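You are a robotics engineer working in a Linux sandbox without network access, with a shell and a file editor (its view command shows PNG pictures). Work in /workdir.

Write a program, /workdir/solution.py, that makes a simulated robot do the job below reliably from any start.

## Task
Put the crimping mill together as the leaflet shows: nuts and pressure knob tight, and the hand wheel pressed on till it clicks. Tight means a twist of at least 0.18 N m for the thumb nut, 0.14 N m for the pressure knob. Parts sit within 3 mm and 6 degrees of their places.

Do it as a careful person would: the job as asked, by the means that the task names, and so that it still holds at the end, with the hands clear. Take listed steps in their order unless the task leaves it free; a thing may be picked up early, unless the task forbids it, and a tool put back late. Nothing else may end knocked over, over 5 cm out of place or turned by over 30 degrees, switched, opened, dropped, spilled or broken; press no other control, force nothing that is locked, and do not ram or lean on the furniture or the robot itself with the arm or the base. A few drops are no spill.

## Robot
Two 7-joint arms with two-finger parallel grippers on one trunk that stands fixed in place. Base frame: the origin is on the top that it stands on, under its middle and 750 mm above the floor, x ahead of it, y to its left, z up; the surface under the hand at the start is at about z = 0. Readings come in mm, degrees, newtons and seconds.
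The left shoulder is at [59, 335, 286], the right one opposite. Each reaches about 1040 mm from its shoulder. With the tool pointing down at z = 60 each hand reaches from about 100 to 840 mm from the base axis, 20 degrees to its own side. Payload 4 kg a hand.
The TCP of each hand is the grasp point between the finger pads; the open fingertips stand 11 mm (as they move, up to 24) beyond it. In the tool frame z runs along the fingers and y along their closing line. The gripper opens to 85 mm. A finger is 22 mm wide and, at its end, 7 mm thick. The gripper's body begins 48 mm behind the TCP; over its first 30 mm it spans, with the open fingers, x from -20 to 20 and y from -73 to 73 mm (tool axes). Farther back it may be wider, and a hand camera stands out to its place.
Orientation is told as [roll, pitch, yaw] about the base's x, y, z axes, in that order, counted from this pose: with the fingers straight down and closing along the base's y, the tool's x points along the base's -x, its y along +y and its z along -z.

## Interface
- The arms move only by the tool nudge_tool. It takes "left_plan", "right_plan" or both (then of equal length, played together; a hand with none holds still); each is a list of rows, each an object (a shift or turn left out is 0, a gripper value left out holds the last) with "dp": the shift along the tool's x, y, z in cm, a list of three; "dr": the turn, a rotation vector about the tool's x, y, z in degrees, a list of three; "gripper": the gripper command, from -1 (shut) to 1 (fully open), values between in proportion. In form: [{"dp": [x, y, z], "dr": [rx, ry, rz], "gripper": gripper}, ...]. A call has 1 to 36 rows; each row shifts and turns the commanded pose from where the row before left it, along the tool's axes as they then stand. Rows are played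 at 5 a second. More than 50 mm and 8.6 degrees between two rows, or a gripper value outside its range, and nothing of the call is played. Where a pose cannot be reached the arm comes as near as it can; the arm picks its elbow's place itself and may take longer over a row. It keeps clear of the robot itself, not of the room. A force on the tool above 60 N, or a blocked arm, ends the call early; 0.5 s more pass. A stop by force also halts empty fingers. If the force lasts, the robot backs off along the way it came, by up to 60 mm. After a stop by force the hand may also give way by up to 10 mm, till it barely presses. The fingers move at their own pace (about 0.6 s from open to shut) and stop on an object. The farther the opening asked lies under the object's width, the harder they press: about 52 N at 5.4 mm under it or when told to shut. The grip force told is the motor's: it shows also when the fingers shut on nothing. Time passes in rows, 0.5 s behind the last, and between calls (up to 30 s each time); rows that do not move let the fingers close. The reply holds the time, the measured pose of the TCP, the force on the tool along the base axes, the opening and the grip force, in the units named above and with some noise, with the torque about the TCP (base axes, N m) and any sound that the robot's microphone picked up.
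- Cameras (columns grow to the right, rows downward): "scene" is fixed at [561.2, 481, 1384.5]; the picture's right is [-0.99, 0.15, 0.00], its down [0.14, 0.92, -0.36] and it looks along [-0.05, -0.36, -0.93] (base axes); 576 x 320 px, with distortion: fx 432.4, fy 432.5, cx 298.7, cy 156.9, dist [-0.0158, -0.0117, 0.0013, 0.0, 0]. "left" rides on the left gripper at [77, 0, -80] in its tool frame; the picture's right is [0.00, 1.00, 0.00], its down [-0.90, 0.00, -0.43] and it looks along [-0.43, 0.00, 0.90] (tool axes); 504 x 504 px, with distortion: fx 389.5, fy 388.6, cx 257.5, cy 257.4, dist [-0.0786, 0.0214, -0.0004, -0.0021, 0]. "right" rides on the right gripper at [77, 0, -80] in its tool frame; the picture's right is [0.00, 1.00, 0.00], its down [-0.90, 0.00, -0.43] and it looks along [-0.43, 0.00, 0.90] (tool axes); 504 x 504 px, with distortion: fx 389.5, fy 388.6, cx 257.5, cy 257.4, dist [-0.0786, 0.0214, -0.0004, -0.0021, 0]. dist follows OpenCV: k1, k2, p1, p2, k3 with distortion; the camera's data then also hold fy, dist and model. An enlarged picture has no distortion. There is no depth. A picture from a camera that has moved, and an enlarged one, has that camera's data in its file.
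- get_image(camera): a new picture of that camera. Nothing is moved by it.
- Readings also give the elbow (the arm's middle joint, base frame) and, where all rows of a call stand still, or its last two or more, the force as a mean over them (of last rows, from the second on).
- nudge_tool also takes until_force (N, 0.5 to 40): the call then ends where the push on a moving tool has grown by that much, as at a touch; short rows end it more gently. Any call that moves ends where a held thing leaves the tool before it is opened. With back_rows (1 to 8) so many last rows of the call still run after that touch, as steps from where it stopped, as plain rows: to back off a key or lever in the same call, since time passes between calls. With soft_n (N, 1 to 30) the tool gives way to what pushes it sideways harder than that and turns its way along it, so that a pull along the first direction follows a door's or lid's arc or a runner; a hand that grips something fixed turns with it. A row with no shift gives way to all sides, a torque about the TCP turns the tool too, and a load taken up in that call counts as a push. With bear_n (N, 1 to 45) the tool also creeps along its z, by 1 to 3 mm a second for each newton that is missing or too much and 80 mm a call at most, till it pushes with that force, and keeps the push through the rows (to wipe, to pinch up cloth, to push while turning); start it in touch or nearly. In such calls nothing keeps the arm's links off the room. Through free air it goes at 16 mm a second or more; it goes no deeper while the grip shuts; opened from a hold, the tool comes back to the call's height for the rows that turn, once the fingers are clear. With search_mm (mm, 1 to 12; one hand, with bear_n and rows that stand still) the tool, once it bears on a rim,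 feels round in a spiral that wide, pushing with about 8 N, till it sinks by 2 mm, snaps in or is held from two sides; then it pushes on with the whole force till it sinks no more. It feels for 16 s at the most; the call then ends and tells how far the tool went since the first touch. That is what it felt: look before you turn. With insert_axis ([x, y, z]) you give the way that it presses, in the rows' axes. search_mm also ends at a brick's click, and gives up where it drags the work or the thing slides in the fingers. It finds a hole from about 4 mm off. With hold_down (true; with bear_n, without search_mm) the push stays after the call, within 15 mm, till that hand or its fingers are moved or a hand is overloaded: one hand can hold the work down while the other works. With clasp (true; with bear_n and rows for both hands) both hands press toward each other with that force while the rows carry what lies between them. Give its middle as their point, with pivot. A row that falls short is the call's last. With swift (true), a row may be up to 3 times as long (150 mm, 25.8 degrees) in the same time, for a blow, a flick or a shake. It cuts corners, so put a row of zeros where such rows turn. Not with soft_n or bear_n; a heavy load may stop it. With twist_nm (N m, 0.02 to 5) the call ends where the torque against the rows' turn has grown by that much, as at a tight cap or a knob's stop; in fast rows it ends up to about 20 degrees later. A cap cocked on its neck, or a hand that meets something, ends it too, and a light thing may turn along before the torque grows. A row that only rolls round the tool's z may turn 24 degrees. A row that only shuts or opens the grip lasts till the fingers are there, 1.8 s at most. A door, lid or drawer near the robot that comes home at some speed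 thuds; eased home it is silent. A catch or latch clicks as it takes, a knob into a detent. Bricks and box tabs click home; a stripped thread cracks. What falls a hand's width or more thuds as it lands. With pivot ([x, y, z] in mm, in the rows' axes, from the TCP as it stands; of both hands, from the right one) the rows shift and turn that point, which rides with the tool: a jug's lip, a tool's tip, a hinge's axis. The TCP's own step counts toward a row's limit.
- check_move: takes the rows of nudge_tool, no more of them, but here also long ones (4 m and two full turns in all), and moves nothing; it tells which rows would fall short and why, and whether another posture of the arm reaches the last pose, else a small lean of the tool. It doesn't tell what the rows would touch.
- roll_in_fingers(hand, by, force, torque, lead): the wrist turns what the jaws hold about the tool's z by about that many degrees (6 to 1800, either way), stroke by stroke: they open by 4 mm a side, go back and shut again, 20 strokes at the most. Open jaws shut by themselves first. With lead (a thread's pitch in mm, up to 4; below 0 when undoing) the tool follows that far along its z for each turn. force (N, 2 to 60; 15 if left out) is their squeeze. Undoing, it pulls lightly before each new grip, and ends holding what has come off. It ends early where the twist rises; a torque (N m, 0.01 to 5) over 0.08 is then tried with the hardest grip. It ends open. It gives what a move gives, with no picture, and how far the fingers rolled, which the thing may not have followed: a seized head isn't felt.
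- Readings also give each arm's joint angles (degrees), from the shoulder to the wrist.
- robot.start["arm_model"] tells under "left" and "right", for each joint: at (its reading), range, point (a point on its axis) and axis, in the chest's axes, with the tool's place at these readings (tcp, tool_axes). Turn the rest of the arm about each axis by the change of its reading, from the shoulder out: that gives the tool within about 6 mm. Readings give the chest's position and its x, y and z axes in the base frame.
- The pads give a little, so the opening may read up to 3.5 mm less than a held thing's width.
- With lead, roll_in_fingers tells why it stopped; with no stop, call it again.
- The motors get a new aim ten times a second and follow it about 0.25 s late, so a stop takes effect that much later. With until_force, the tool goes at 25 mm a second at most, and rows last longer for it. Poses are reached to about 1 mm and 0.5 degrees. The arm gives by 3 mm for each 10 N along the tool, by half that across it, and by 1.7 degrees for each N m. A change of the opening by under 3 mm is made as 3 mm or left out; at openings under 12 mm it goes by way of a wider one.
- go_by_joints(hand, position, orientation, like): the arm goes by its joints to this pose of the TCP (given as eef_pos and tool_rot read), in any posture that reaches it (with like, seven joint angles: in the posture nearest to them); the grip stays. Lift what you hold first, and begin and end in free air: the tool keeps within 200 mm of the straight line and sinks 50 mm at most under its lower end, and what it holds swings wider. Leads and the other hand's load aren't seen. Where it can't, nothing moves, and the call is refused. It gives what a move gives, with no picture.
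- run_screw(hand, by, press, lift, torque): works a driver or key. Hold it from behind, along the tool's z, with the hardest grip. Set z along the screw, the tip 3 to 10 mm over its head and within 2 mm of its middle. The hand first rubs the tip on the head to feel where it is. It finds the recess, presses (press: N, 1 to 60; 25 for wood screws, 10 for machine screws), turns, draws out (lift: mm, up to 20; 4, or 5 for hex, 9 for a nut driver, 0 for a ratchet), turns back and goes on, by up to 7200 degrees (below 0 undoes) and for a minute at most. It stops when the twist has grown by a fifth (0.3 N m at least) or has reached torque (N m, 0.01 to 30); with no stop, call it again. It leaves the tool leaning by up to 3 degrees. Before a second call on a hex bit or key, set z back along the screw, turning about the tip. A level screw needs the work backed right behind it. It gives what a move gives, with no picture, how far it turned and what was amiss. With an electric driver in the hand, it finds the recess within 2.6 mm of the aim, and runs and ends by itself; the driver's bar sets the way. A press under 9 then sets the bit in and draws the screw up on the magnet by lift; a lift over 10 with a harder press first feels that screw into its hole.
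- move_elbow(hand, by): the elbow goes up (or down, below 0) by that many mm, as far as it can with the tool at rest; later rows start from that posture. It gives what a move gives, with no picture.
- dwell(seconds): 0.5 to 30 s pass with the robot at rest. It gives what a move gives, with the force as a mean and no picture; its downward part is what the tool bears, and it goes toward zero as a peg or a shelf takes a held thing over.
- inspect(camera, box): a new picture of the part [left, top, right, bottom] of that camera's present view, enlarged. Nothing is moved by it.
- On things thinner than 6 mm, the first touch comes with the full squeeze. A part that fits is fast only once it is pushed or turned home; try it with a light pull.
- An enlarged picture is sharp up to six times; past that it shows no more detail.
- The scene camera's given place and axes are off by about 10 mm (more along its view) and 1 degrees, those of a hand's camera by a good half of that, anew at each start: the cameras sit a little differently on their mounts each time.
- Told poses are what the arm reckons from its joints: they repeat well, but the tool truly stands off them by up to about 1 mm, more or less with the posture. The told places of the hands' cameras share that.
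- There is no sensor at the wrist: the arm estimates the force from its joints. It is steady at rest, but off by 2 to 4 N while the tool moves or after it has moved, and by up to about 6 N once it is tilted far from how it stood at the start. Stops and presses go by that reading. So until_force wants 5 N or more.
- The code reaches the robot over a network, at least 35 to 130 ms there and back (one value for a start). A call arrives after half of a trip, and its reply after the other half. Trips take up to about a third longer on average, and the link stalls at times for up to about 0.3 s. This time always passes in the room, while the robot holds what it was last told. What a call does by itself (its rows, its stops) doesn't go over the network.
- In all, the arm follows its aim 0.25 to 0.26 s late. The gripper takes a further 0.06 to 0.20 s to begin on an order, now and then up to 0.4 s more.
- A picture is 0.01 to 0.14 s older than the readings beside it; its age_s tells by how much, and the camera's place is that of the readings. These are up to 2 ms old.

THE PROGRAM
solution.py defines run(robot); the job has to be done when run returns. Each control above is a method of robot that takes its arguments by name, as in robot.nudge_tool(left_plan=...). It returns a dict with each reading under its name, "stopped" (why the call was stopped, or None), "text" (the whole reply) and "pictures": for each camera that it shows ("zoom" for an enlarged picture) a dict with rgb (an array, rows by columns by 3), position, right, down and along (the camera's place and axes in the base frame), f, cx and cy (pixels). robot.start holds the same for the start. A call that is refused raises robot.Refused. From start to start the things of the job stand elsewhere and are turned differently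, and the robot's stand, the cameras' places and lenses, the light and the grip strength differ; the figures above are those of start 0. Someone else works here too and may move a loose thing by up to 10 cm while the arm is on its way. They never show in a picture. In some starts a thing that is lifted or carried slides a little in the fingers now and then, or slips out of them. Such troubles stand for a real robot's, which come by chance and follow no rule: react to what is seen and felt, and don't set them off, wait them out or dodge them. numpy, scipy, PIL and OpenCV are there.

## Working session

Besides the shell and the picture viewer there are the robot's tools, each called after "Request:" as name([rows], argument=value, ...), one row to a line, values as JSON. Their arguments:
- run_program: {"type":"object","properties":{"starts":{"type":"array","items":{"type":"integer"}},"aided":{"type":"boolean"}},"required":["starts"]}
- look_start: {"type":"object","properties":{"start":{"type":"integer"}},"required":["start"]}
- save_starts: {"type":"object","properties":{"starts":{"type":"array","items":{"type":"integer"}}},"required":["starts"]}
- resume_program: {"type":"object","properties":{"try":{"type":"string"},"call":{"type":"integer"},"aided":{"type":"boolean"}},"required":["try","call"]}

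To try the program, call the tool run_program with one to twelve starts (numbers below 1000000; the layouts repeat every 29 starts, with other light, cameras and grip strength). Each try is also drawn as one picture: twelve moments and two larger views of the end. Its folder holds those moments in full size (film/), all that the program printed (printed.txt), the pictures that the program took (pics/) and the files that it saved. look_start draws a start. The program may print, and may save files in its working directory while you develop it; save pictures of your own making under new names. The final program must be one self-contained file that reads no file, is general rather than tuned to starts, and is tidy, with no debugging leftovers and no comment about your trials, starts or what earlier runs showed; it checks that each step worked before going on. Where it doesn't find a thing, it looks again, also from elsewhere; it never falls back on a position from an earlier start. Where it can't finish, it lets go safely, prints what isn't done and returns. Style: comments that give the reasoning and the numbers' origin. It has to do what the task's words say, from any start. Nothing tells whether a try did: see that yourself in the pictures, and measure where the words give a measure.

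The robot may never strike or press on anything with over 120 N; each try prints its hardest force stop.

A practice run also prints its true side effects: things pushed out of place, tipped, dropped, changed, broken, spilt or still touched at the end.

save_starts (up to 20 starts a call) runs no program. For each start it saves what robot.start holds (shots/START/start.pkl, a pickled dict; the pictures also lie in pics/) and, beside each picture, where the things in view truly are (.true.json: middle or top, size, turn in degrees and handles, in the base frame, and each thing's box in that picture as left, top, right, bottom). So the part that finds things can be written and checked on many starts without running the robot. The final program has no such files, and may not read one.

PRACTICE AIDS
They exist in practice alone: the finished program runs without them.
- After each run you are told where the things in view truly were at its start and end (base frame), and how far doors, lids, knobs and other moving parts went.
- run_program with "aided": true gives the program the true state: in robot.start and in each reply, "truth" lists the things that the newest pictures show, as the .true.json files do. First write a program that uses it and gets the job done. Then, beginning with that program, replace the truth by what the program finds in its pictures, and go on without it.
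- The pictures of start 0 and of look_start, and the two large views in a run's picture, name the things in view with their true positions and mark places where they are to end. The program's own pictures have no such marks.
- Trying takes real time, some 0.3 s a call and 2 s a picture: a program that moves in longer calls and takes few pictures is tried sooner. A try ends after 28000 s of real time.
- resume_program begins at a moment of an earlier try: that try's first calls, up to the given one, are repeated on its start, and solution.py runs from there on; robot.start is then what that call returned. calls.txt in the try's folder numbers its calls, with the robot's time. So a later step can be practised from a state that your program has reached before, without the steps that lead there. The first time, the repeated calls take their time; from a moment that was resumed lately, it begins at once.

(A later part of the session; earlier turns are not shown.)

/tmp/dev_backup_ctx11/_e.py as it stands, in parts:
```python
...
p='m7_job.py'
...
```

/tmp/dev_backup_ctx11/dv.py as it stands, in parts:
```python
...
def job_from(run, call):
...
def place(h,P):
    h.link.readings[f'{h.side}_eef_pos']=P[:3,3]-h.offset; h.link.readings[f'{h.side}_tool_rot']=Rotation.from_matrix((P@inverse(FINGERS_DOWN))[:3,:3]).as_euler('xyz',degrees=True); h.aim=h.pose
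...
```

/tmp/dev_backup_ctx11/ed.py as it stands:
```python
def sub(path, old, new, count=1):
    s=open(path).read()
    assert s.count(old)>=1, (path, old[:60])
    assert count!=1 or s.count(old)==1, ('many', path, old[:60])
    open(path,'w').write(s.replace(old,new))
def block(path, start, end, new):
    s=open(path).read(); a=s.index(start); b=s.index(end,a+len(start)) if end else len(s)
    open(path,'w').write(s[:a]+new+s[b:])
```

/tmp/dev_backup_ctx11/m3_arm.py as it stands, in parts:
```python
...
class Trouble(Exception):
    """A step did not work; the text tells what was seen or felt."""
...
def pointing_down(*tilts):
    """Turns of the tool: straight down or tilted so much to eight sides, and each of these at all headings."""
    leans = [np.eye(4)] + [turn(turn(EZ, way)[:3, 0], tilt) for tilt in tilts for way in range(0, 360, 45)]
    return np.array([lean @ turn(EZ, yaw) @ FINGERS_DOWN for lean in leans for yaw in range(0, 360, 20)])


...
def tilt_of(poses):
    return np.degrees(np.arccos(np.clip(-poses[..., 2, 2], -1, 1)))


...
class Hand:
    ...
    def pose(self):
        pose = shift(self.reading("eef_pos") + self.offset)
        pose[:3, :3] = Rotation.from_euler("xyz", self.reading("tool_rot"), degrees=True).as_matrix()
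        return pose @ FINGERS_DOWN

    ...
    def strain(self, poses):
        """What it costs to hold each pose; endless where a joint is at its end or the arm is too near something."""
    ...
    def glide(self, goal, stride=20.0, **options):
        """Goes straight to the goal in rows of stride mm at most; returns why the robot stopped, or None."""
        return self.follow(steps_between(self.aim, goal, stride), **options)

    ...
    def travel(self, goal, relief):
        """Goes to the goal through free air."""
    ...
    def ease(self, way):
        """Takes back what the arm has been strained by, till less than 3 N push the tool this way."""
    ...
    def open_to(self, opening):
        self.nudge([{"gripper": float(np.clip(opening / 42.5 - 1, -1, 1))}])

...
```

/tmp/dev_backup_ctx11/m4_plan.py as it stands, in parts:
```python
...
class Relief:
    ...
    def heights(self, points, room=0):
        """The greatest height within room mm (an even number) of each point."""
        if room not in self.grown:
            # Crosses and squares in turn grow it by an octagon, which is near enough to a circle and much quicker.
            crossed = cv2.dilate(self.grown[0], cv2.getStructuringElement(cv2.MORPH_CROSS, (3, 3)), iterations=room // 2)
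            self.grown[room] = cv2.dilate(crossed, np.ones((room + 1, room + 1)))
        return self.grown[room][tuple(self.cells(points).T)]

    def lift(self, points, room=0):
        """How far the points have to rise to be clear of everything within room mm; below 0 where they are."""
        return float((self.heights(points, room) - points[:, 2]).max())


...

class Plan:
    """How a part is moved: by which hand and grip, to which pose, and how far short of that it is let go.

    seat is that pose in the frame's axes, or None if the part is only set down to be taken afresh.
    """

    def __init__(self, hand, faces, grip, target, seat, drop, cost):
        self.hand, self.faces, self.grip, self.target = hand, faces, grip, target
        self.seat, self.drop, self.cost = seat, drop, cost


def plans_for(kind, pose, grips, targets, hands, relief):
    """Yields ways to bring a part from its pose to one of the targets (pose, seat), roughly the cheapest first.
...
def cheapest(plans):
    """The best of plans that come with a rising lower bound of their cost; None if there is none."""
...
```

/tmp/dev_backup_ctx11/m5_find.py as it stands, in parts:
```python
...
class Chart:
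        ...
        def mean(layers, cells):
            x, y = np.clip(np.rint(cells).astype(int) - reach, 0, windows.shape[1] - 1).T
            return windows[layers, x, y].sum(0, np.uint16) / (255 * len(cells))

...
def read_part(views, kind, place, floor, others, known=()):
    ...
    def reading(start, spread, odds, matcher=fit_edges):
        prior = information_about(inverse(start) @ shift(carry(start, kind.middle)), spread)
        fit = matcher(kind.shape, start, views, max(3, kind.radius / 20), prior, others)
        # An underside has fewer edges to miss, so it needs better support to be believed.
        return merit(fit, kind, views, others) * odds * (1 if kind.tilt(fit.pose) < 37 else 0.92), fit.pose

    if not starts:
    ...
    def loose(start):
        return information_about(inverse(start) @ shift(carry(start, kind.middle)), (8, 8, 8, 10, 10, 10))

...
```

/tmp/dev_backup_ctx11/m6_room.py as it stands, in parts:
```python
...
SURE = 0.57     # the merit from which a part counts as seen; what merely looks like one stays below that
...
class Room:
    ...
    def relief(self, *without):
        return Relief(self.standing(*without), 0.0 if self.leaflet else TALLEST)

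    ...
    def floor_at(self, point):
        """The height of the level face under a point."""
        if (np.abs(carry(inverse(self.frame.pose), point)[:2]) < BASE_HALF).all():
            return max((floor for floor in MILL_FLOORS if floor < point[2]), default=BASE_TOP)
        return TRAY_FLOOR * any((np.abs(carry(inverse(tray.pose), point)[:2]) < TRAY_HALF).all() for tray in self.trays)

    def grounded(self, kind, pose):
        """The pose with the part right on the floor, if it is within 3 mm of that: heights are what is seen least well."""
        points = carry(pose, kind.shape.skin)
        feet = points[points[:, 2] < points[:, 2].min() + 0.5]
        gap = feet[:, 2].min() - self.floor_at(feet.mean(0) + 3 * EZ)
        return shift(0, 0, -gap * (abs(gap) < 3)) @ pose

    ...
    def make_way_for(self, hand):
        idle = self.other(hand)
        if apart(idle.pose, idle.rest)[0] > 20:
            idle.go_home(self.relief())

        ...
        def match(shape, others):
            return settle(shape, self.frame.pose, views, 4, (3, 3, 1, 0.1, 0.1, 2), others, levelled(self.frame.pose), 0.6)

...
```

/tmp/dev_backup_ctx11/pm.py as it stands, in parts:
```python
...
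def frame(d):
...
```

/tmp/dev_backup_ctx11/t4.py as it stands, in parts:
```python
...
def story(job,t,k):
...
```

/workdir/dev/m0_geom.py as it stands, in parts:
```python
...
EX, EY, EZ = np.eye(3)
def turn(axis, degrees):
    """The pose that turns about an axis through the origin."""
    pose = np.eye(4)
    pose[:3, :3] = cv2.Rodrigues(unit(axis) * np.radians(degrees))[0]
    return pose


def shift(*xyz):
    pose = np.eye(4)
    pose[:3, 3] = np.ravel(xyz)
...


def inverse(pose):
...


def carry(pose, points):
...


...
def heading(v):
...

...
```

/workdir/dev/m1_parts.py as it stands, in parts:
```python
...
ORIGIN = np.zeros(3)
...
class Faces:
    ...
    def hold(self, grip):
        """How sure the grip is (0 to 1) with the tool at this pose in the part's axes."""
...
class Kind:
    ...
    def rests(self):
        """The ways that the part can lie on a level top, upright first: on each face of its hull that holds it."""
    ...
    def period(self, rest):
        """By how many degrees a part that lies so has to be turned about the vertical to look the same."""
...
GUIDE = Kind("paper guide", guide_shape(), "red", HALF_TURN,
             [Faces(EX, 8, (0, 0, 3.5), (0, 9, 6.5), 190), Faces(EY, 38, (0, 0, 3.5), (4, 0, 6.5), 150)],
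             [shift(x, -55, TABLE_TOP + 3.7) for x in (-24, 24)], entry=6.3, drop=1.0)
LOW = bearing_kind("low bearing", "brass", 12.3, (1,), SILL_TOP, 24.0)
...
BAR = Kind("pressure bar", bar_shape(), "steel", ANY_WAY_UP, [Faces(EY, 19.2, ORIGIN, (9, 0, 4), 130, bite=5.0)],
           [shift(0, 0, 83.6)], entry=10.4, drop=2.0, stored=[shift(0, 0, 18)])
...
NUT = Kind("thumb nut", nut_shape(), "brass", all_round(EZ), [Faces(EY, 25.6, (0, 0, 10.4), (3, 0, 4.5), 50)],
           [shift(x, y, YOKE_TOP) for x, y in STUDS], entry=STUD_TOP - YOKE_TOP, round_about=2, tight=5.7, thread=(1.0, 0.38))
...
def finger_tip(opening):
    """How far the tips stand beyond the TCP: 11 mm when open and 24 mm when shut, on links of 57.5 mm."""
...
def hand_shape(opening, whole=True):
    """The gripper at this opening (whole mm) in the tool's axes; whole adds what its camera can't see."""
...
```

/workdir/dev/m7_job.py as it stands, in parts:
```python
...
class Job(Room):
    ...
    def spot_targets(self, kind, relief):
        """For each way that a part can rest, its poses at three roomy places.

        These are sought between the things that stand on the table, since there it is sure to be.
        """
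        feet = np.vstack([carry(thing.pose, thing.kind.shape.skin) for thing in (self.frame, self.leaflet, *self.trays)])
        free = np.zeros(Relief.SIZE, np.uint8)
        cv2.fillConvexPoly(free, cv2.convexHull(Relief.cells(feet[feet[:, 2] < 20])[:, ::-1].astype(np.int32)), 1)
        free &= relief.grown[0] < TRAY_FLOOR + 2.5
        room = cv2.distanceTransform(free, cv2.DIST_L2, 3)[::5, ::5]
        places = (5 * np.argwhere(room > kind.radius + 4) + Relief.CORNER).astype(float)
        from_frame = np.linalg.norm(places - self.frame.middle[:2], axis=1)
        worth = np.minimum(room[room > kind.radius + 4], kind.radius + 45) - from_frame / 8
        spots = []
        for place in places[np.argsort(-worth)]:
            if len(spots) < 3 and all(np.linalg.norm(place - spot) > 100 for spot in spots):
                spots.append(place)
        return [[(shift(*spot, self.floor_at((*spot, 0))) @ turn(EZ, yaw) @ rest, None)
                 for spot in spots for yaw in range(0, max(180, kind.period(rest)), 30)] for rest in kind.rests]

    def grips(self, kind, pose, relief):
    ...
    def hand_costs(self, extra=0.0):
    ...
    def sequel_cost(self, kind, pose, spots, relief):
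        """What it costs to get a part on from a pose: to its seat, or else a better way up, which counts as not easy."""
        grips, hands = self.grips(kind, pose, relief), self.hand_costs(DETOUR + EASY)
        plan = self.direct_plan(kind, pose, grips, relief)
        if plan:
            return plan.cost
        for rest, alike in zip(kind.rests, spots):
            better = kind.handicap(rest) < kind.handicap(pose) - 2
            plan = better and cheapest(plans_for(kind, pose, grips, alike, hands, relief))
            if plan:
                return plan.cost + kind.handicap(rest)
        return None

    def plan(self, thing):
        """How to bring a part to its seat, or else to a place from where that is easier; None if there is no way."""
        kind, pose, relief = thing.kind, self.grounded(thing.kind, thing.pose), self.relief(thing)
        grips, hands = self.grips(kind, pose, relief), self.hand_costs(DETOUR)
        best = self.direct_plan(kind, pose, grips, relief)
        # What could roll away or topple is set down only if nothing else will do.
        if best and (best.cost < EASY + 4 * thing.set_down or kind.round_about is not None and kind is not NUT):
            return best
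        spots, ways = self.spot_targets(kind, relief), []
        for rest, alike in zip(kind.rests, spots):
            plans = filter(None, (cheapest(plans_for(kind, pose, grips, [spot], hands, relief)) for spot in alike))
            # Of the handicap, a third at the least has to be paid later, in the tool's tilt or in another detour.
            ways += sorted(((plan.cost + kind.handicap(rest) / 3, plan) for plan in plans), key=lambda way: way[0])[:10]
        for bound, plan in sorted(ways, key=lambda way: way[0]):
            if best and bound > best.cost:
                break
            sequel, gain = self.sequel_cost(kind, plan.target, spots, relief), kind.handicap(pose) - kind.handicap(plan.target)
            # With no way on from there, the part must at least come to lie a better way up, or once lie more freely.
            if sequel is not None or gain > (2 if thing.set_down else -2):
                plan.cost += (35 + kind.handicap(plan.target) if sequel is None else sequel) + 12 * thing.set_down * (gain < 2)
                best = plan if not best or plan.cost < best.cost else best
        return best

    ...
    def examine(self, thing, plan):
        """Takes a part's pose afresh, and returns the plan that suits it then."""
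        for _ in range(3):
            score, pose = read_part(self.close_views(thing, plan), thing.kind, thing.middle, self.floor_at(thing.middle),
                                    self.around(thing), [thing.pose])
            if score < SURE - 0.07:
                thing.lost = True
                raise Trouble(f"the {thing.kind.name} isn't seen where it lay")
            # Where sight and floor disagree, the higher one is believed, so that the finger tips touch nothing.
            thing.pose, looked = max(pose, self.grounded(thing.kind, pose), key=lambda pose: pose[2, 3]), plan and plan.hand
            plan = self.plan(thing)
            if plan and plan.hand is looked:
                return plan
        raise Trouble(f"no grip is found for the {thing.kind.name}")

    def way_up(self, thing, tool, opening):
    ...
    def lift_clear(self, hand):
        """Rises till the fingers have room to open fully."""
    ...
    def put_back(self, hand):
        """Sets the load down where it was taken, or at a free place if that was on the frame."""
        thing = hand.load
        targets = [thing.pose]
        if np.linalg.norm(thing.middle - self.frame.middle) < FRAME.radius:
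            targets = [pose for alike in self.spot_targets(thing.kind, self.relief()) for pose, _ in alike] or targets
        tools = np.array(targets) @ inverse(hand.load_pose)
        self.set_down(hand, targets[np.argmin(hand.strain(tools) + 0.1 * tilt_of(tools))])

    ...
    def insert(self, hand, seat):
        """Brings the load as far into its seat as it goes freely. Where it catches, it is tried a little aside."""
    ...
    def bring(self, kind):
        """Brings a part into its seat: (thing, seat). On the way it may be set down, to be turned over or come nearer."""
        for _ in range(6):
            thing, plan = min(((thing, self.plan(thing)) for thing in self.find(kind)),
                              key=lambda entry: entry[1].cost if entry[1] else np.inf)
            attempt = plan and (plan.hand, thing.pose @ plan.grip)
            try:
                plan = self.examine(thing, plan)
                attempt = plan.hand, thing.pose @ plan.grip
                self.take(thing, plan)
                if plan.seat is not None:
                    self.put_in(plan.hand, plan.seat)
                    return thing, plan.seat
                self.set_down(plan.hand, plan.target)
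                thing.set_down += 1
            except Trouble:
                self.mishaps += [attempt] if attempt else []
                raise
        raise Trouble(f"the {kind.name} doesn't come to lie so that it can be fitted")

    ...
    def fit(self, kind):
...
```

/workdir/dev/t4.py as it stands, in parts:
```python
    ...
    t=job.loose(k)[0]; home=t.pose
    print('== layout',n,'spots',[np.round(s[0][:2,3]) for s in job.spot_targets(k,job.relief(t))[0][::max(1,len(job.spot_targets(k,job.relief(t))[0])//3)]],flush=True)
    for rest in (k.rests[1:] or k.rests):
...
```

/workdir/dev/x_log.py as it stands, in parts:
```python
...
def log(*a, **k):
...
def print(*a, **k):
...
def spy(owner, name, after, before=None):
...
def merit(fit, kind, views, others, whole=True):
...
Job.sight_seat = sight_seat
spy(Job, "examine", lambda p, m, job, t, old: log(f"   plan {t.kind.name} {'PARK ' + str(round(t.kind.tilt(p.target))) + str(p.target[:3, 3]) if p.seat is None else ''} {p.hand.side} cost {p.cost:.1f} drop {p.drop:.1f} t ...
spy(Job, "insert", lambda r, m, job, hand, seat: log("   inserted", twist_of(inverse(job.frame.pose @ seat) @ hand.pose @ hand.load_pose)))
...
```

```bash
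cd /workdir/runs/030_start111 && grep -v '^      #' log.txt | grep -vE '^   (frame True)' | grep -vE "read .* merit 0\.[0-4]" | awk '/== pressure bar/{on=1} on' | cut -c1-170 | head -24; ls | grep -i bar | tr '\n' ' '; ls | grep state | tr '\n' ' '
cd /workdir/dev && export OMP_NUM_THREADS=1 && cat > /tmp/v.py <<'E'
import sys; sys.path.insert(0,'/workdir/dev')
from t4 import *
job=job_from('030_start92',569); t=job.loose(NUT)[0]
for h in job.hands: place(h,h.rest)
for yaw,tilt in ((0,0),(7,1),(20,0.5)):
    t.pose=shift(430.4,79.2,0.4)@turn(EX,tilt)@turn(EZ,yaw)@NUT.rests[3]; t.set_down=1
    print(story(job,t,NUT),flush=True)
E
python3 /tmp/v.py
```

```text
== pressure bar at call 658 t 1290.4 real 3046 cpu 639
   read pressure bar merit 0.82 at [616.8 239.7  16.9] tilt 0 moved [ 0.29 -0.22 -0.54 -0.29 -0.23  0.01]
   plan pressure bar  left cost 0.0 drop 0.0 tilt 0 lean 0 hold 1.00 w 19.2
!! TEST DROP pressure bar [508. 129. 132.]
   NOTE #670 left F=[0.2, -0.8, -0.8] ['heard: thud']
!! Trying again: the pressure bar has left the fingers.
== pressure bar at call 675 t 1315.8 real 3070 cpu 640
   read pressure bar merit 0.65 at [525.9 135.2   3.4] tilt 0
   read pressure bar merit 0.65 at [525.8 135.2   3.3] tilt 0
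   read pressure bar merit 0.74 at [526.7 134.8   6.1] tilt 6
   read pressure bar merit 0.66 at [526.1 135.4   4. ] tilt 0
   sought pressure bar
   read pressure bar merit 0.79 at [526.5 135.    4.5] tilt 0 moved [ 0.33  0.28 -1.65  5.22 -1.51  0.16]
   read pressure bar merit 0.85 at [526.6 134.9   4.3] tilt 1 moved [-0.11 -0.02 -0.18 -0.18  0.49  0.22]
   read pressure bar merit 0.78 at [526.8 134.6   3. ] tilt 1 moved [-0.27 -0.09 -1.7   1.33 -1.11 -0.3 ]
!! Trying again: no grip is found for the pressure bar.
== pressure bar at call 705 t 1365.4 real 3132 cpu 662
   read pressure bar merit 0.78 at [526.6 134.8   4.5] tilt 2 moved [ 0.22  0.09 -0.33  0.48  0.75  0.11]
   read pressure bar merit 0.77 at [526.2 135.    3.5] tilt 2 moved [ 0.29  0.31 -1.09  0.04 -0.32  0.  ]
   read pressure bar merit 0.78 at [526.2 134.9   3.5] tilt 1 moved [-0.09  0.01 -0.93 -0.4   0.08  0.05]
!! Trying again: no grip is found for the pressure bar.
== pressure bar at call 725 t 1393.9 real 3160 cpu 666
   read pressure bar merit 0.78 at [526.7 134.4   4.3] tilt 0 moved [-0.62 -0.32  0.12 -1.    0.02  0.05]
   read pressure bar merit 0.72 at [526.2 135.    3.4] tilt 0 moved [ 0.75  0.19 -0.91  0.16 -0.21  0.03]
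s0663_exampressurebar.jpg s0689_exampressurebar.jpg s0693_exampressurebar.jpg s0697_exampressurebar.jpg s0709_exampressurebar.jpg s0713_exampressurebar.jpg s0717_exampressurebar.jpg s0730_exampressurebar.jpg s0734_exampressurebar.jpg s0738_exampressurebar.jpg s0751_exampressurebar.jpg s0756_exampressurebar.jpg s0761_exampressurebar.jpg s0774_exampressurebar.jpg s0779_exampressurebar.jpg s0784_exampressurebar.jpg s0797_exampressurebar.jpg s0801_exampressurebar.jpg s0805_exampressurebar.jpg state_107.pkl state_126.pkl state_168.pkl state_202.pkl state_248.pkl state_278.pkl state_306.pkl state_377.pkl state_401.pkl state_409.pkl state_445.pkl state_471.pkl state_489.pkl state_530.pkl state_590.pkl state_614.pkl state_636.pkl state_658.pkl state_675.pkl state_705.pkl state_725.pkl state_746.pkl state_769.pkl state_792.pkl park180 l40.1 w25.6 [0>0 h0.8] 11s; park90 l15.2 w25.6 [55>35 h0.6] 14s; SEAT l6.1 w25.6 [40>50 h1.0] 0s
park180 r40.1 w25.6 [1>0 h0.8] 11s; park90 r16.5 w25.6 [45>45 h0.4] 13s; SEAT r6.9 w25.6 [55>35 h1.0] 0s
park180 l40.1 w25.6 [1>0 h0.8] 10s; park90 l15.2 w25.6 [55>35 h0.6] 13s; SEAT l6.1 w25.6 [40>50 h1.0] 0s
```

```bash
cd /workdir/dev && export OMP_NUM_THREADS=1 && cat > /tmp/v.py <<'E'
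import sys; sys.path.insert(0,'/workdir/dev')
from t4 import *
job=job_from('030_start92',569); t=job.loose(NUT)[0]
for h in job.hands: place(h,h.rest)
t.pose=shift(430.4,79.2,0.4)@NUT.rests[3]; t.set_down=1
rel=job.relief(t); spots=job.spot_targets(NUT,rel)
for P in (job.grounded(NUT,t.pose), spots[3][6][0]):
    g=job.grips(NUT,P,rel); print(P[:3,3],len(g),sorted({round(float(tilt_of(P@x[1]))) for x in g}))
    for rest,alike in zip(NUT.rests,spots):
        ps=[cheapest(plans_for(NUT,P,g,[s],job.hand_costs(3),rel)) for s in alike]
        print('  ',round(NUT.tilt(rest)),[round(p.cost,1) for p in ps if p])
job=job_from('030_start111',705); t=job.loose(BAR)[0]; rel=job.relief(t); P=job.grounded(BAR,t.pose)
g=job.grips(BAR,P,rel); print('bar',P[:3,3],len(g),sorted({(round(float(tilt_of(P@x[1]))),round(x[0].hold(x[1]),1)) for x in g}))
print(carry(inverse(job.frame.pose),t.middle),heading(P[:3,0])-heading(job.frame.pose[:3,0]), [carry(inverse(tr.pose),t.middle) for tr in job.trays])
E
python3 /tmp/v.py
```

```text
[430.33  79.2   14.3 ] 362 [0, 5, 10, 15, 20, 25, 30, 35, 40, 45, 50, 55]
   0 []
   44 []
   90 []
   180 [np.float64(3.7), np.float64(3.7), np.float64(3.7), np.float64(3.7), np.float64(3.7), np.float64(3.7), np.float64(3.7), np.float64(3.7), np.float64(3.7), np.float64(3.7), np.float64(3.7), np.float64(3.7), np.float64(3.7), np.float64(3.7), np.float64(3.7), np.float64(3.7), np.float64(3.7), np.float64(3.7)]
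[ 624.93 -125.     14.3 ] 401 [0, 5, 10, 15, 20, 25, 30, 35, 40, 45, 50, 55]
   0 []
   44 []
   90 []
   180 [np.float64(3.7), np.float64(3.7), np.float64(3.7), np.float64(3.7), np.float64(3.7), np.float64(3.7), np.float64(3.7), np.float64(3.7), np.float64(3.7), np.float64(3.7), np.float64(3.7), np.float64(3.7), np.float64(3.7), np.float64(3.7), np.float64(3.7), np.float64(3.7), np.float64(3.7), np.float64(3.7)]
bar [526.75 134.64   4.81] 0 []
[97.83 69.72  4.52] 104.68035594249305 [array([-181.85,   11.67,    5.63]), array([419.66, -46.32,   3.72])]
```

View /workdir/runs/030_start111/s0693_exampressurebar.jpg

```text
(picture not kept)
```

```bash
cd /workdir/runs && for d in 029_* 030_*; do awk -v d=$d '/TEST DROP/{t=NR} /has left the fingers/{ if (NR-t>8) {print d, $0; for(i=4;i>=1;i--) print "    " substr(b[(NR-i)%9],1,330)} } {b[NR%9]=$0}' $d/log.txt; done | sed -E 's/real=[0-9.]+ //; s/ F=\[[^]]*\] M=\[[^]]*\]//; s/ j=\[.*//' | cut -c1-215; for d in 030_start93 030_start90; do ls $d | grep -E 'exam(paper|low)' | tail -8| tr '\n' ' '; done; grep -v '^      #' 030_start90/log.txt | grep -vE '^   (frame True)' | awk '/TEST DROP low/{on=1} on' | grep -vE "read .* merit 0\.[0-3]" | cut -c1-150 | head -24
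```

```text
029_start62 !! Trying again: the feed table has left the fingers.
          #104 t=244.6 nudge_ r n=7  p=[317.4, 155.5, 99.2] r=[0.1, 0.3, 131.2] w=50.0 g=51.3 
          #105 t=250.8 nudge_ r n=28  p=[398.3, -130.4, 174.5] r=[0.0, -0.1, -44.1] w=50.0 g=50.8 
       frame True sup 0.93 n 679 moved [ 0.49 -1.5  -0.33 -0.07 -0.03  0.15]
          #107 t=252.2 nudge_ r n=4  p=[397.6, -132.6, 78.4] r=[-0.4, 0.1, -43.7] w=23.6 g=2.6 ['stopped in row 4 (right hand): the held thing left the tool; the commanded pose is now the measured one']
029_start68 !! Trying again: the feed table has left the fingers.
          #106 t=253.2 nudge_ l n=1  p=[675.2, 368.3, 56.7] r=[0.1, -4.0, 155.0] w=49.9 g=47.6 
          #107 t=255.2 nudge_ l n=7  p=[675.3, 368.1, 97.5] r=[0.1, -4.0, 155.0] w=49.9 g=46.9 
       NOTE #108 left F=[0.5, -0.1, -0.7] ['heard: thud', 'stopped in row 12 (left hand): the held thing left the tool; the commanded pose is now the measured one']
          #108 t=258.2 nudge_ l n=17  p=[577.5, 104.1, 192.9] r=[0.8, -0.6, 77.8] w=0.0 g=37.2 ['heard: thud', 'stopped in row 12 (left hand): the held thing left the tool; the commanded pose is now the measured one
029_start80 !! Trying again: the delivery table has left the fingers.
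          #127 t=269.5 nudge_ l n=1  p=[616.5, 291.4, 57.8] r=[-0.2, 3.9, 88.4] w=50.1 g=37.1 
          #128 t=271.3 nudge_ l n=6  p=[616.9, 291.3, 97.8] r=[-0.2, 3.9, 88.4] w=50.1 g=36.3 
       NOTE #129 left F=[-1.5, 2.0, 0.9] ['heard: thud', 'stopped in row 15 (left hand): the held thing left the tool; the commanded pose is now the measured one']
          #129 t=274.7 nudge_ l n=21  p=[561.0, -5.7, 192.1] r=[1.3, 0.1, -172.3] w=5.3 g=3.5 ['heard: thud', 'stopped in row 15 (left hand): the held thing left the tool; the commanded pose is now the measured one'
030_start113 !! Trying again: the paper guide has left the fingers.
          #365 t=783.9 nudge_ r n=2  p=[539.2, -139.3, 65.7] r=[0.0, 0.1, 180.0] w=17.1 g=0.1 
          #366 t=786.4 nudge_ r n=10 {'until_force': 8} p=[539.0, -139.3, 30.4] r=[0.1, 0.1, 180.0] w=17.1 g=0.1 
          #367 t=787.4 nudge_ r n=1  p=[539.1, -139.4, 30.6] r=[0.1, 0.1, -179.5] w=8.1 g=46.6 
          #368 t=789.0 nudge_ r n=7  p=[539.4, -139.4, 68.8] r=[0.0, 0.1, -179.5] w=0.0 g=36.7 ['stopped in row 6 (right hand): the held thing left the tool; the commanded pose is now the measured one']
030_start93 !! Trying again: the feed table has left the fingers.
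          #89 t=229.9 nudge_ r n=10 {'until_force': 8} p=[622.3, 142.1, 52.1] r=[0.0, 15.3, -160.2] w=59.1 g=0.1 
          #90 t=231.3 nudge_ r n=1  p=[622.4, 142.3, 52.4] r=[0.0, 15.3, -160.2] w=50.1 g=48.8 
          #91 t=233.3 nudge_ r n=7  p=[622.3, 142.5, 91.7] r=[0.0, 15.3, -160.2] w=50.1 g=48.2 
          #92 t=236.3 nudge_ r n=14  p=[622.8, -208.0, 176.6] r=[-0.1, 15.4, -130.4] w=0.0 g=27.1 ['stopped in row 12 (right hand): the held thing left the tool; the commanded pose is now the measured one']
s0352_exampaperguide.jpg s0356_exampaperguide.jpg s0368_exampaperguide.jpg s0372_exampaperguide.jpg s0376_exampaperguide.jpg s0389_exampaperguide.jpg s0393_exampaperguide.jpg s0397_exampaperguide.jpg s0245_examlowbearing.jpg s0270_examlowbearing.jpg s0288_examlowbearing.jpg s0310_examlowbearing.jpg s0332_examlowbearing.jpg s0354_examlowbearing.jpg s0376_examlowbearing.jpg s0399_examlowbearing.jpg !! TEST DROP low bearing [ 569. -112.  133.]
   NOTE #225 right F=[-0.3, 0.7, 0.8] ['heard: thud']
!! Trying again: the low bearing has left the fingers.
== low bearing at call 230 t 446.2 real 1630 cpu 341
   read low bearing merit 0.77 at [ 519.8 -123.2   23.6] tilt 90
   sought low bearing
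   read low bearing merit 0.97 at [ 676.  -401.9   11.5] tilt 0 moved [ 1.47  0.25 -0.63  0.33  0.05  0.3 ]
   plan low bearing  right cost 3.1 drop 11.0 tilt 0 lean 0 hold 0.71 w 18.8
   load firm 0.95 n 284 slid 0.96  moved [-0.05 -0.21  0.07 -0.23  0.19  0.12]
   load firm 0.96 n 283 slid 0.96  moved [-0.   -0.    0.    0.01  0.01  0.02]
   inserted [ 0.21 -0.22 11.37 -0.09 -0.02  0.07]
   seat low bearing off [ 0.68  0.29 -0.2   0.21  0.    0.16] 48 [(0.73, 330, 27.5), (0.73, 330, 27.5), (0.44, 332, 31.4)]
== low bearing at call 265 t 502.1 real 1723 cpu 364
!! Trying again: the low bearing isn't seen where it lay.
== low bearing at call 274 t 515.0 real 1734 cpu 365
   read low bearing merit 0.68 at [ 519.4 -123.    23.6] tilt 90
   sought low bearing
!! Trying again: the low bearing isn't seen where it lay.
== low bearing at call 296 t 557.5 real 1819 cpu 387
   read low bearing merit 0.84 at [ 519.8 -122.9   23.3] tilt 90
   sought low bearing
   read low bearing merit 0.43 at [ 520.  -122.8   23.4] tilt 90 moved [ 0.09  0.03  0.23  0.35 -0.11 -0.11]
!! Trying again: the low bearing isn't seen where it lay.
== low bearing at call 318 t 599.6 real 1899 cpu 409
```

```bash
cd /workdir/runs && python3 - <<'E'
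import cv2,numpy as np
ims=[cv2.imread(f) for f in ('030_start90/s0310_examlowbearing.jpg','030_start93/s0372_exampaperguide.jpg')]
cv2.imwrite('/tmp/a.png',np.vstack(ims))
E
```

```text
(no output)
```

View /tmp/a.png

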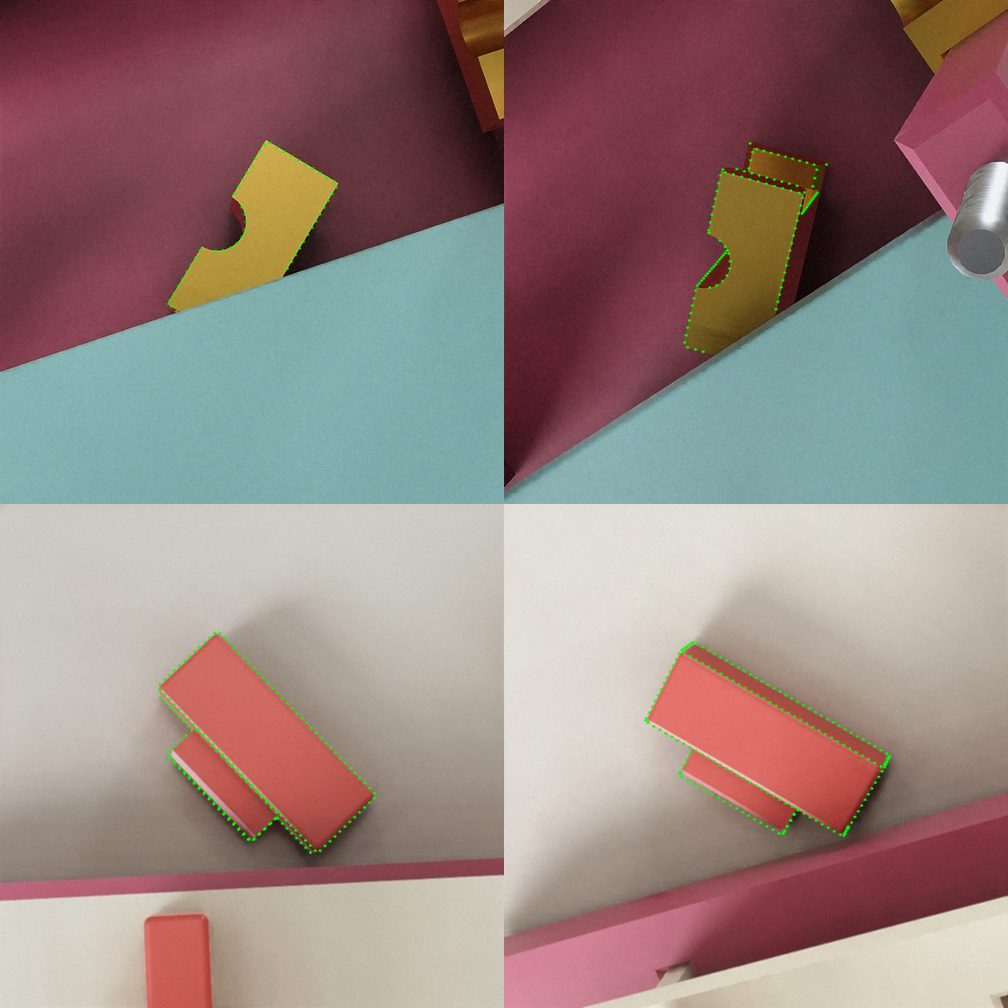

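```bash
cd /workdir/dev && export OMP_NUM_THREADS=1 && sed -n 238,258p m7_job.py && cat > _e.py <<'E'
from ed import *
# twins in the spots
sub('m7_job.py','''        """For each way that a part can rest, its poses at three roomy places.
''','''        """For each way that a part can rest, its poses at three roomy places, each as the list of its twins.
''')
sub('m7_job.py','''        return [[(shift(*spot, self.floor_at((*spot, 0))) @ turn(EZ, yaw) @ rest, None)
                 for spot in spots for yaw in range(0, max(180, kind.period(rest)), 30)] for rest in kind.rests]''',
'''        return [[[(shift(*spot, self.floor_at((*spot, 0))) @ turn(EZ, yaw) @ rest @ twin, None) for twin in kind.twins]
                 for spot in spots for yaw in range(0, kind.period(rest), 30)] for rest in kind.rests]''')
sub('m7_job.py','''cheapest(plans_for(kind, pose, grips, alike, hands, relief))
            if plan:''','''cheapest(plans_for(kind, pose, grips, sum(alike, []), hands, relief))
            if plan:''')
sub('m7_job.py','''cheapest(plans_for(kind, pose, grips, [spot], hands, relief)) for spot in alike))''','''cheapest(plans_for(kind, pose, grips, twins, hands, relief)) for twins in alike))''')
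sub('m7_job.py','''            targets = [pose for alike in self.spot_targets(thing.kind, self.relief()) for pose, _ in alike] or targets''',
'''            spots = sum(self.spot_targets(thing.kind, self.relief()), [])
            targets = [pose for twins in spots for pose, _ in twins] or targets''')
# sunk readings
sub('m5_find.py','''        # An underside has fewer edges to miss, so it needs better support to be believed.
        return merit(fit, kind, views, others) * odds * (1 if kind.tilt(fit.pose) < 37 else 0.92), fit.pose
''','''        # An underside has fewer edges to miss, so it needs better support to be believed; so does what reaches into the floor.
        odds *= 1 if kind.tilt(fit.pose) < 37 else 0.92
        odds *= np.interp(floor - carry(fit.pose, kind.shape.skin)[:, 2].min(), (2.5, 5), (1, 0.8))
        return merit(fit, kind, views, others) * odds, fit.pose
''')
# dragging
sub('m7_job.py','''        """Takes a part's pose afresh, and returns the plan that suits it then."""''','''        """Takes a part's pose afresh, and returns the plan that suits it then, or None."""''')
sub('m7_job.py','''            if score < SURE - 0.07:
                thing.lost = True
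''','''            if score < SURE - 0.07:
                if not plan:    # what keeps the fingers off may hide it, too
                    return None
                thing.lost = True
''')
sub('m7_job.py','''            if plan and plan.hand is looked:
                return plan
        raise Trouble(f"no grip is found for the {thing.kind.name}")
''','''            if (plan and plan.hand) is looked:
                return plan
        raise Trouble(f"no grip is found for the {thing.kind.name}")

    def drag_free(self, thing):
        """Drags a part that can't be gripped to where it has more room, with the shut fingers on its top."""
        relief, points = self.relief(thing), carry(thing.pose, thing.kind.shape.skin)
        tops = points[points[:, 2] > points[:, 2].max() - 1.5]
        places = np.vstack([tops.mean(0), tops[::len(tops) // 12 + 1]])
        tools = np.array([shift(place) @ pointing_down(15, 30) @ shift(0, 0, -finger_tip(0)) for place in places])
        awkward = 0.05 * tilt_of(tools) + np.linalg.norm(places - places[0], axis=1)[:, None] / thing.kind.radius
        tools, fingers = tools.reshape(-1, 4, 4), hand_shape(0).skin
        costs = np.array([hand.strain(tools) + awkward.ravel() + extra for hand, extra in self.hand_costs().items()])
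        for step in roomier_steps(points, relief, self.frame.middle):
            for h, n in zip(*np.unravel_index(np.argsort(costs, axis=None)[:np.isfinite(costs).sum()], costs.shape)):
                hand, tool = self.hands[h], tools[n]
                if all(relief.lift(carry(shift(share * step) @ tool, fingers), 2) < -1 for share in (0, 1, 0.5)):
                    self.make_way_for(hand)
                    self.mishaps.append((hand, tool))
                    hand.open_to(0)
                    hand.travel(shift(0, 0, 12) @ tool, self.relief())
                    thing.lost = not hand.glide(shift(0, 0, -6) @ tool, 3, until_force=6)
                    if not thing.lost:
                        hand.glide(shift(step) @ hand.aim, 3, bear_n=6)
                        hand.ease(EZ)
                        thing.pose = shift(step) @ thing.pose
                    hand.glide(shift(0, 0, 30) @ hand.aim, 10)
                    self.lift_clear(hand)
                    return
        thing.lost = True
        raise Trouble(f"the {thing.kind.name} can be neither gripped nor dragged free")
''')
sub('m7_job.py','''                plan = self.examine(thing, plan)
                attempt = plan.hand''','''                plan = self.examine(thing, plan)
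                if not plan:
                    self.drag_free(thing)
                    continue
                attempt = plan.hand''')
sub('m4_plan.py','''class Plan:''','''def roomier_steps(points, relief, centre):
    """The best level steps by which a part (its points) could slide to more room, and not far from the centre."""
    def buried(step):
        return np.count_nonzero(relief.heights(points + step) > points[:, 2] + 2)

    def crowding(step):
        near = [np.mean(relief.heights(points + step, room) > points[:, 2].min() + 6) for room in (4, 12, 20, 30)]
        return sum(near) + np.linalg.norm(step) / 1000 + np.linalg.norm(points.mean(0) + step - centre) / 2000

    steps = [length * turn(EZ, way)[:3, 0] for way in range(0, 360, 20) for length in (15, 25, 40)]
    free = [step for step in steps if all(buried(share * step) <= buried(ORIGIN) + 3 for share in (0.25, 0.5, 0.75, 1))]
    return sorted(free, key=crowding)[:8]


class Plan:''')
sub('x_log.py','''spy(Job, "examine", lambda p, m, job, t, old: log(f"   plan''','''spy(Job, "drag_free", lambda r, m, job, t: log(f"   dragged {t.kind.name} from {m} to {t.middle} lost {t.lost}"), lambda job, t: t.middle)
spy(Job, "examine", lambda p, m, job, t, old: p and log(f"   plan''')
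sub('t4.py','''    print('== layout',n,'spots',[np.round(s[0][:2,3]) for s in job.spot_targets(k,job.relief(t))[0][::max(1,len(job.spot_targets(k,job.relief(t))[0])//3)]],flush=True)''','''    print('== layout',n,flush=True)''')
E
python3 _e.py && cat > /tmp/v.py <<'E'
import sys; sys.path.insert(0,'/workdir/dev')
from t4 import *
class Stop(Exception): pass
def drag(job,t):
    for h in job.hands: place(h,h.rest)
    rec=[]
    for h in job.hands:
        h.open_to=lambda o:None; h.travel=lambda g,r,h=h:(rec.append((h.side,g[:3,3].round(),round(float(tilt_of(g))))),place(h,g)); h.glide=lambda g,s=0,h=h,**k:(place(h,g),'x')[1]; h.ease=lambda w:None
    job.make_way_for=lambda h:None; job.lift_clear=lambda h:None
    t0=time.time(); a=t.middle; job.drag_free(t); print(t.kind.name,a,'->',t.middle,rec,'%.0fs'%(time.time()-t0)); job.mishaps=[]
    print('   ',story(job,t,t.kind),flush=True)
if sys.argv[1]=='a':
  for run,call,k in (('030_start111',705,BAR),('030_start90',None,LOW),('030_start93',-1,GUIDE)):
    if call==-1: call=max(int(f.split('_')[-1][:-4]) for f in glob.glob(f'/workdir/runs/{run}/state_*'))
    job=job_from(run,call or 265); drag(job,job.loose(k)[0])
else:
  job=job_from('030_start92',569); t=job.loose(NUT)[0]
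  for P in (t.pose,shift(430.4,79.2,0.4)@NUT.rests[3]):
    for h in job.hands: place(h,h.rest)
    t.pose=P; t.set_down=0; print(story(job,t,NUT),flush=True)
E
(python3 /tmp/v.py a > /tmp/o1 2>&1 & python3 /tmp/v.py b > /tmp/o2 2>&1; wait; cat /tmp/o1 /tmp/o2)
```

```text
        if lift > 0:
            hand.glide(shift(0, 0, max(lift, 30)) @ hand.aim, 10)
        hand.open_to(85)

    def let_go(self, hand):
        thing, hand.load = hand.load, None
        thing.pose = hand.pose @ hand.load_pose
        opening = max(hand.opening, hand.faces.width + RELEASE_SLACK)
        hand.open_to(opening)
        here, out, above = self.way_up(thing, hand.aim, opening)
        hand.follow(steps_between(here, out, 10) + steps_between(out, above, 10))
        self.lift_clear(hand)

    def set_down(self, hand, target):
        hand.travel(shift(0, 0, 25) @ target @ inverse(hand.load_pose), self.relief())
        self.sight_load(hand)
        goal = target @ inverse(hand.load_pose)
        hand.follow(steps_between(hand.aim, shift(0, 0, 15) @ goal, 8) + steps_between(
            shift(0, 0, 15) @ goal, shift(0, 0, -2) @ goal, 3), until_force=6)
        self.let_go(hand)

pressure bar [526.75 134.64   4.81] -> [546.75 100.     4.81] [('right', array([523., 142.,  46.]), 0)] 0s
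    SEAT l9.9 w19.2 [34>35 h0.4] 0s
low bearing [ 519.82 -123.16   23.55] -> [ 543.31 -114.61   23.55] [('right', array([ 528., -128.,   70.]), 0)] 0s
    park90 r21.7 w12.3 [0>0 h0.6] 5s; park0 l10.1 w28 [40>50 h0.4] 6s; SEAT l0.7 w18.8 [0>0 h1.0] 0s
paper guide [ 667.34 -255.12    4.34] -> [ 707.34 -255.12    4.34] [('right', array([ 667., -258.,   45.]), 0)] 0s
    park0 r10.9 w38 [47>45 h0.3] 3s; SEAT r0.3 w8 [0>0 h1.0] 0s
park90 l15.0 w25.6 [55>35 h0.7] 14s; SEAT l6.1 w25.6 [40>50 h1.0] 0s
park90 l15.7 w25.6 [55>35 h0.6] 10s; SEAT l6.1 w25.6 [40>50 h1.0] 0s
```

```bash
cd /workdir/runs && f(){ sed -E 's/real=[0-9.]+ //; s/ M=\[[^]]*\]//; s/ g=[0-9.]+//; s/ t=[0-9.]+//; s/^ +//' | cut -c1-250; }; grep -B16 -m1 'short of its goal' 030_start109/log.txt | f; echo; grep -B14 -m1 'short of its goal' 030_start111/log.txt | f; echo; grep -B12 -m1 "be held down" 030_start97/log.txt | f
```

```text
#171 move_e l n=0 {'by': 300} p=[614.2, 230.8, 108.9] r=[3.2, -3.2, -91.4] F=[-1.0, 0.7, -0.5] w=85.3 ['left hand out of reach, approached as far as the arm can: row 1']
#173 nudge_ l n=3  p=[615.4, 291.1, 94.6] r=[3.1, -3.2, -91.4] F=[1.0, -0.5, -2.5] w=85.3 
read delivery table merit 0.76 at [616.5 289.1  22.6] tilt 4 moved [-0.09  1.79  0.8   2.7   0.74 -0.13]
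plan delivery table  left cost 0.1 drop 0.0 tilt 4 lean 0 hold 1.00 w 50
#175 nudge_ l n=1  p=[615.9, 291.0, 95.1] r=[2.9, -3.1, -91.4] F=[0.1, 1.1, -1.1] w=59.3 
#176 nudge_ l n=2  p=[615.6, 290.8, 86.5] r=[0.4, -4.1, -91.3] F=[-0.5, 1.3, 0.4] w=59.3 
#177 nudge_ l n=10 {'until_force': 8} p=[616.3, 290.9, 51.0] r=[0.0, -4.0, -91.3] F=[0.7, 1.3, -0.6] w=59.3  j=[12, 50, 19, 82, 156, -53, 106]
#178 nudge_ l n=1  p=[616.5, 291.0, 51.4] r=[0.0, -4.0, -91.3] F=[1.2, 1.8, -1.0] w=49.9 
#179 nudge_ l n=7  p=[615.7, 290.9, 91.9] r=[0.0, -4.0, -91.3] F=[0.2, -1.6, -1.5] w=49.9 
#180 nudge_ l n=36  p=[545.6, 131.7, 135.1] r=[1.9, 0.4, 166.8] F=[0.5, 0.0, -1.4] w=49.9 ['left hand out of reach, approached as far as the arm can: row 19 (row 19: joint 5, 7 at its end (1 is at the shoulder); short by 4.0 mm and 3.0 degree'] j=[23
#181 nudge_ l n=18  p=[545.6, 131.9, 134.8] r=[2.0, 0.5, 166.9] F=[-0.5, -1.5, -1.9] w=49.9 ['left hand out of reach, approached as far as the arm can: row 1 (row 1: joint 5, 7 at its end (1 is at the shoulder); short by 13.0 mm and 7.0 degrees'] j=[
#182 move_e l n=0 {'by': 300} p=[545.6, 131.9, 134.8] r=[2.0, 0.5, 166.9] F=[-0.5, -1.4, -1.9] w=49.9 ['left hand out of reach, approached as far as the arm can: row 1']
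#183 nudge_ l n=17  p=[545.6, 131.9, 134.8] r=[2.0, 0.5, 166.9] F=[-0.6, -1.4, -1.9] w=49.9 ['left hand out of reach, approached as far as the arm can: row 1 (row 1: joint 5, 7 at its end (1 is at the shoulder); short by 13.0 mm and 8.0 degrees'] j=[
#184 move_e l n=0 {'by': 300} p=[545.6, 131.9, 134.8] r=[1.9, 0.5, 166.9] F=[-0.5, -1.5, -1.9] w=49.9 ['left hand out of reach, approached as far as the arm can: row 1']
#185 nudge_ l n=17  p=[545.6, 131.9, 134.8] r=[1.9, 0.5, 166.9] F=[-0.6, -1.4, -1.9] w=49.9 ['left hand out of reach, approached as far as the arm can: row 1 (row 1: joint 5, 7 at its end (1 is at the shoulder); short by 13.0 mm and 8.0 degrees'] j=[
#186 move_e l n=0 {'by': 300} p=[545.6, 131.9, 134.8] r=[1.9, 0.5, 166.9] F=[-0.6, -1.5, -1.9] w=49.9 ['left hand out of reach, approached as far as the arm can: row 1']
!! Trying again: the left hand stays 203 mm and 119 degrees short of its goal.

read feed table merit 0.75 at [457.8 -53.8  20.4] tilt 180 moved [-0.21 -0.68  0.64 -0.04 -0.73  0.1 ]
plan feed table PARK 74[580.    64.71  36.54] left cost 18.6 drop 0.0 tilt 50 lean 56 hold 0.72 w 34
#173 nudge_ l n=1  p=[414.8, -54.6, 97.4] r=[-0.1, 50.5, -179.2] F=[0.7, 0.1, 1.0] w=43.6 
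#174 nudge_ l n=29  p=[414.7, -54.0, 76.0] r=[0.1, -49.8, 0.7] F=[2.9, 0.4, 0.2] w=43.6  j=[72, 47, -1, 115, 90, 48, 24]
#175 nudge_ l n=10 {'until_force': 8} p=[414.3, -54.7, 41.2] r=[0.1, -49.8, 0.7] F=[1.1, -1.0, 1.3] w=43.6  j=[72, 52, -1, 114, 94, 48, 18]
#176 nudge_ l n=1  p=[414.3, -54.8, 41.4] r=[0.0, -49.8, 0.7] F=[1.1, -1.1, 1.2] w=33.8 
#177 nudge_ l n=7  p=[414.7, -54.5, 81.2] r=[0.0, -49.8, 0.8] F=[0.6, -0.5, -0.9] w=33.8 
#178 nudge_ l n=36  p=[538.8, -1.0, 166.8] r=[40.1, 23.3, -179.0] F=[0.4, -0.1, 1.5] w=33.8 ['left hand out of reach, approached as far as the arm can: row 30 (row 30: joint 5, 7 at its end (1 is at the shoulder); short by 5.0 mm and 5.0 degree'] j=[
#179 nudge_ l n=12  p=[538.2, -1.9, 167.0] r=[39.6, 23.6, -179.2] F=[1.2, -0.3, 1.4] w=33.8 ['left hand out of reach, approached as far as the arm can: row 1 (row 1: joint 5, 7 at its end (1 is at the shoulder); short by 7.0 mm and 7.0 degrees)'] j=[
#180 move_e l n=0 {'by': 300} p=[538.3, -1.8, 166.8] r=[39.6, 23.5, -179.2] F=[1.2, -0.3, 1.4] w=33.8 ['left hand out of reach, approached as far as the arm can: row 1']
#181 nudge_ l n=12  p=[538.5, -1.7, 166.6] r=[39.6, 23.5, -179.7] F=[0.9, -0.1, 0.5] w=33.8 ['left hand out of reach, approached as far as the arm can: row 1 (row 1: joint 5, 7 at its end (1 is at the shoulder); short by 12.0 mm and 8.0 degrees'] j=[
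#182 move_e l n=0 {'by': 300} p=[538.3, -1.8, 166.6] r=[39.6, 23.5, -179.7] F=[0.9, 0.0, 0.4] w=33.8 ['left hand out of reach, approached as far as the arm can: row 1']
#183 nudge_ l n=12  p=[538.0, -2.1, 167.6] r=[39.1, 23.8, -180.0] F=[0.6, 0.0, 0.6] w=33.8 ['left hand out of reach, approached as far as the arm can: row 1 (row 1: joint 5, 7 at its end (1 is at the shoulder); short by 12.0 mm and 8.0 degrees'] j=[-
#184 move_e l n=0 {'by': 300} p=[538.3, -1.7, 167.5] r=[39.1, 23.8, -179.9] F=[0.9, -0.2, 0.8] w=33.8 ['left hand out of reach, approached as far as the arm can: row 1']
!! Trying again: the left hand stays 110 mm and 75 degrees short of its goal.

#661 nudge_ r n=1  p=[419.6, -594.3, 366.2] r=[-0.2, 0.0, 144.0] F=[-0.8, -0.2, 0.8] w=6.5 
#662 nudge_ r n=22  p=[468.4, -36.0, 130.6] r=[17.4, -16.7, 39.3] F=[0.1, 0.0, 1.0] w=6.5  j=[40, 33, 25, 106, -52, 46, -119]
#663 nudge_ r n=6 {'until_force': 6} p=[468.5, -36.4, 125.4] r=[17.4, -16.7, 39.3] F=[1.5, -0.7, 3.4] w=5.9 ["stopped in row 5 (right hand): the force on the tool changed by as much as was asked; the commanded pose now lies on the row's line, as far 
#664 nudge_ r n=3  p=[470.2, -37.1, 124.4] r=[17.3, -16.7, 39.2] F=[0.1, -2.9, 8.6] w=6.5 
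#665 nudge_ r n=3  p=[472.9, -38.5, 123.1] r=[17.1, -16.7, 39.1] F=[0.9, -6.2, 10.9] w=6.8 
#666 nudge_ r n=3  p=[474.9, -38.2, 121.9] r=[17.2, -16.7, 39.2] F=[-2.7, -6.4, 18.0] w=6.8 
#667 nudge_ r n=3  p=[475.8, -37.8, 121.6] r=[17.5, -16.8, 39.0] F=[-1.2, -4.4, 21.3] w=7.2 
#668 nudge_ r n=3  p=[474.7, -36.9, 123.8] r=[17.9, -16.9, 38.9] F=[-1.5, -1.1, 6.8] w=0.0 ['stopped in row 1 (right hand): the held thing left the tool; the commanded pose is now the measured one']
#669 nudge_ r n=3  p=[475.2, -37.9, 125.5] r=[17.8, -17.2, 38.9] F=[0.9, 0.7, 0.1] w=6.8 
#670 nudge_ r n=5  p=[475.1, -38.1, 175.7] r=[17.8, -17.2, 38.9] F=[0.5, 0.3, -1.2] w=6.8 
#671 nudge_ r n=21  p=[420.5, -594.6, 368.0] r=[0.2, 0.2, 143.8] F=[-1.1, -0.4, 0.4] w=6.8  j=[-14, 19, 33, 74, -10, 89, 10]
#672 move_e r n=0 {'by': 300} p=[420.6, -594.1, 368.0] r=[0.2, 0.2, 143.7] F=[-1.0, -0.4, 0.5] w=6.8 ['right hand out of reach, approached as far as the arm can: row 1']
!! Trying again: the mill can't be held down.
```

```bash
cd /workdir/runs && python3 - <<'E'
import re,glob
for d in sorted(glob.glob('029_*')+glob.glob('030_*')):
    out=[];last={}
    for l in open(d+'/log.txt'):
        m=re.match(r'      #(\d+) .*?nudge_ (.) .* p=(\[.*?\]) r=(\[.*?\]).* w=(\S+).* j=(\[.*\])',l)
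        if m:
            j=eval(m[6]); f=j[5]<0
            if f!=last.get(m[2],(False,))[0]: out.append(f"#{m[1]}{m[2]} {'FLIP' if f else 'back'} {last.get(m[2],(0,0))[1]}->{j} r={m[4]} w={m[5]}")
            last[m[2]]=(f,j)
    if out: print(d); print('\n'.join('   '+o for o in out))
E
```

```text
030_start109
   #153l FLIP [-21, 44, -45, 110, 161, 4, 42]->[-17, 54, -14, 111, 83, -39, 162] r=[-0.2, -53.5, -60.5] w=58.8
   #203l back [-23, 19, 13, 78, 175, -84, 176]->[-20, 48, -28, 78, 20, 58, 81] r=[-0.5, 3.8, 88.5] w=85.3
030_start111
   #178l FLIP [72, 52, -1, 114, 94, 48, 18]->[-13, 43, -49, 112, 176, -2, 174] r=[40.1, 23.3, -179.0] w=33.8
   #201l back [-32, 15, -4, 85, 176, -89, 175]->[44, 30, -30, 79, 41, 92, -117] r=[-3.0, 30.1, -140.9] w=85.0
```

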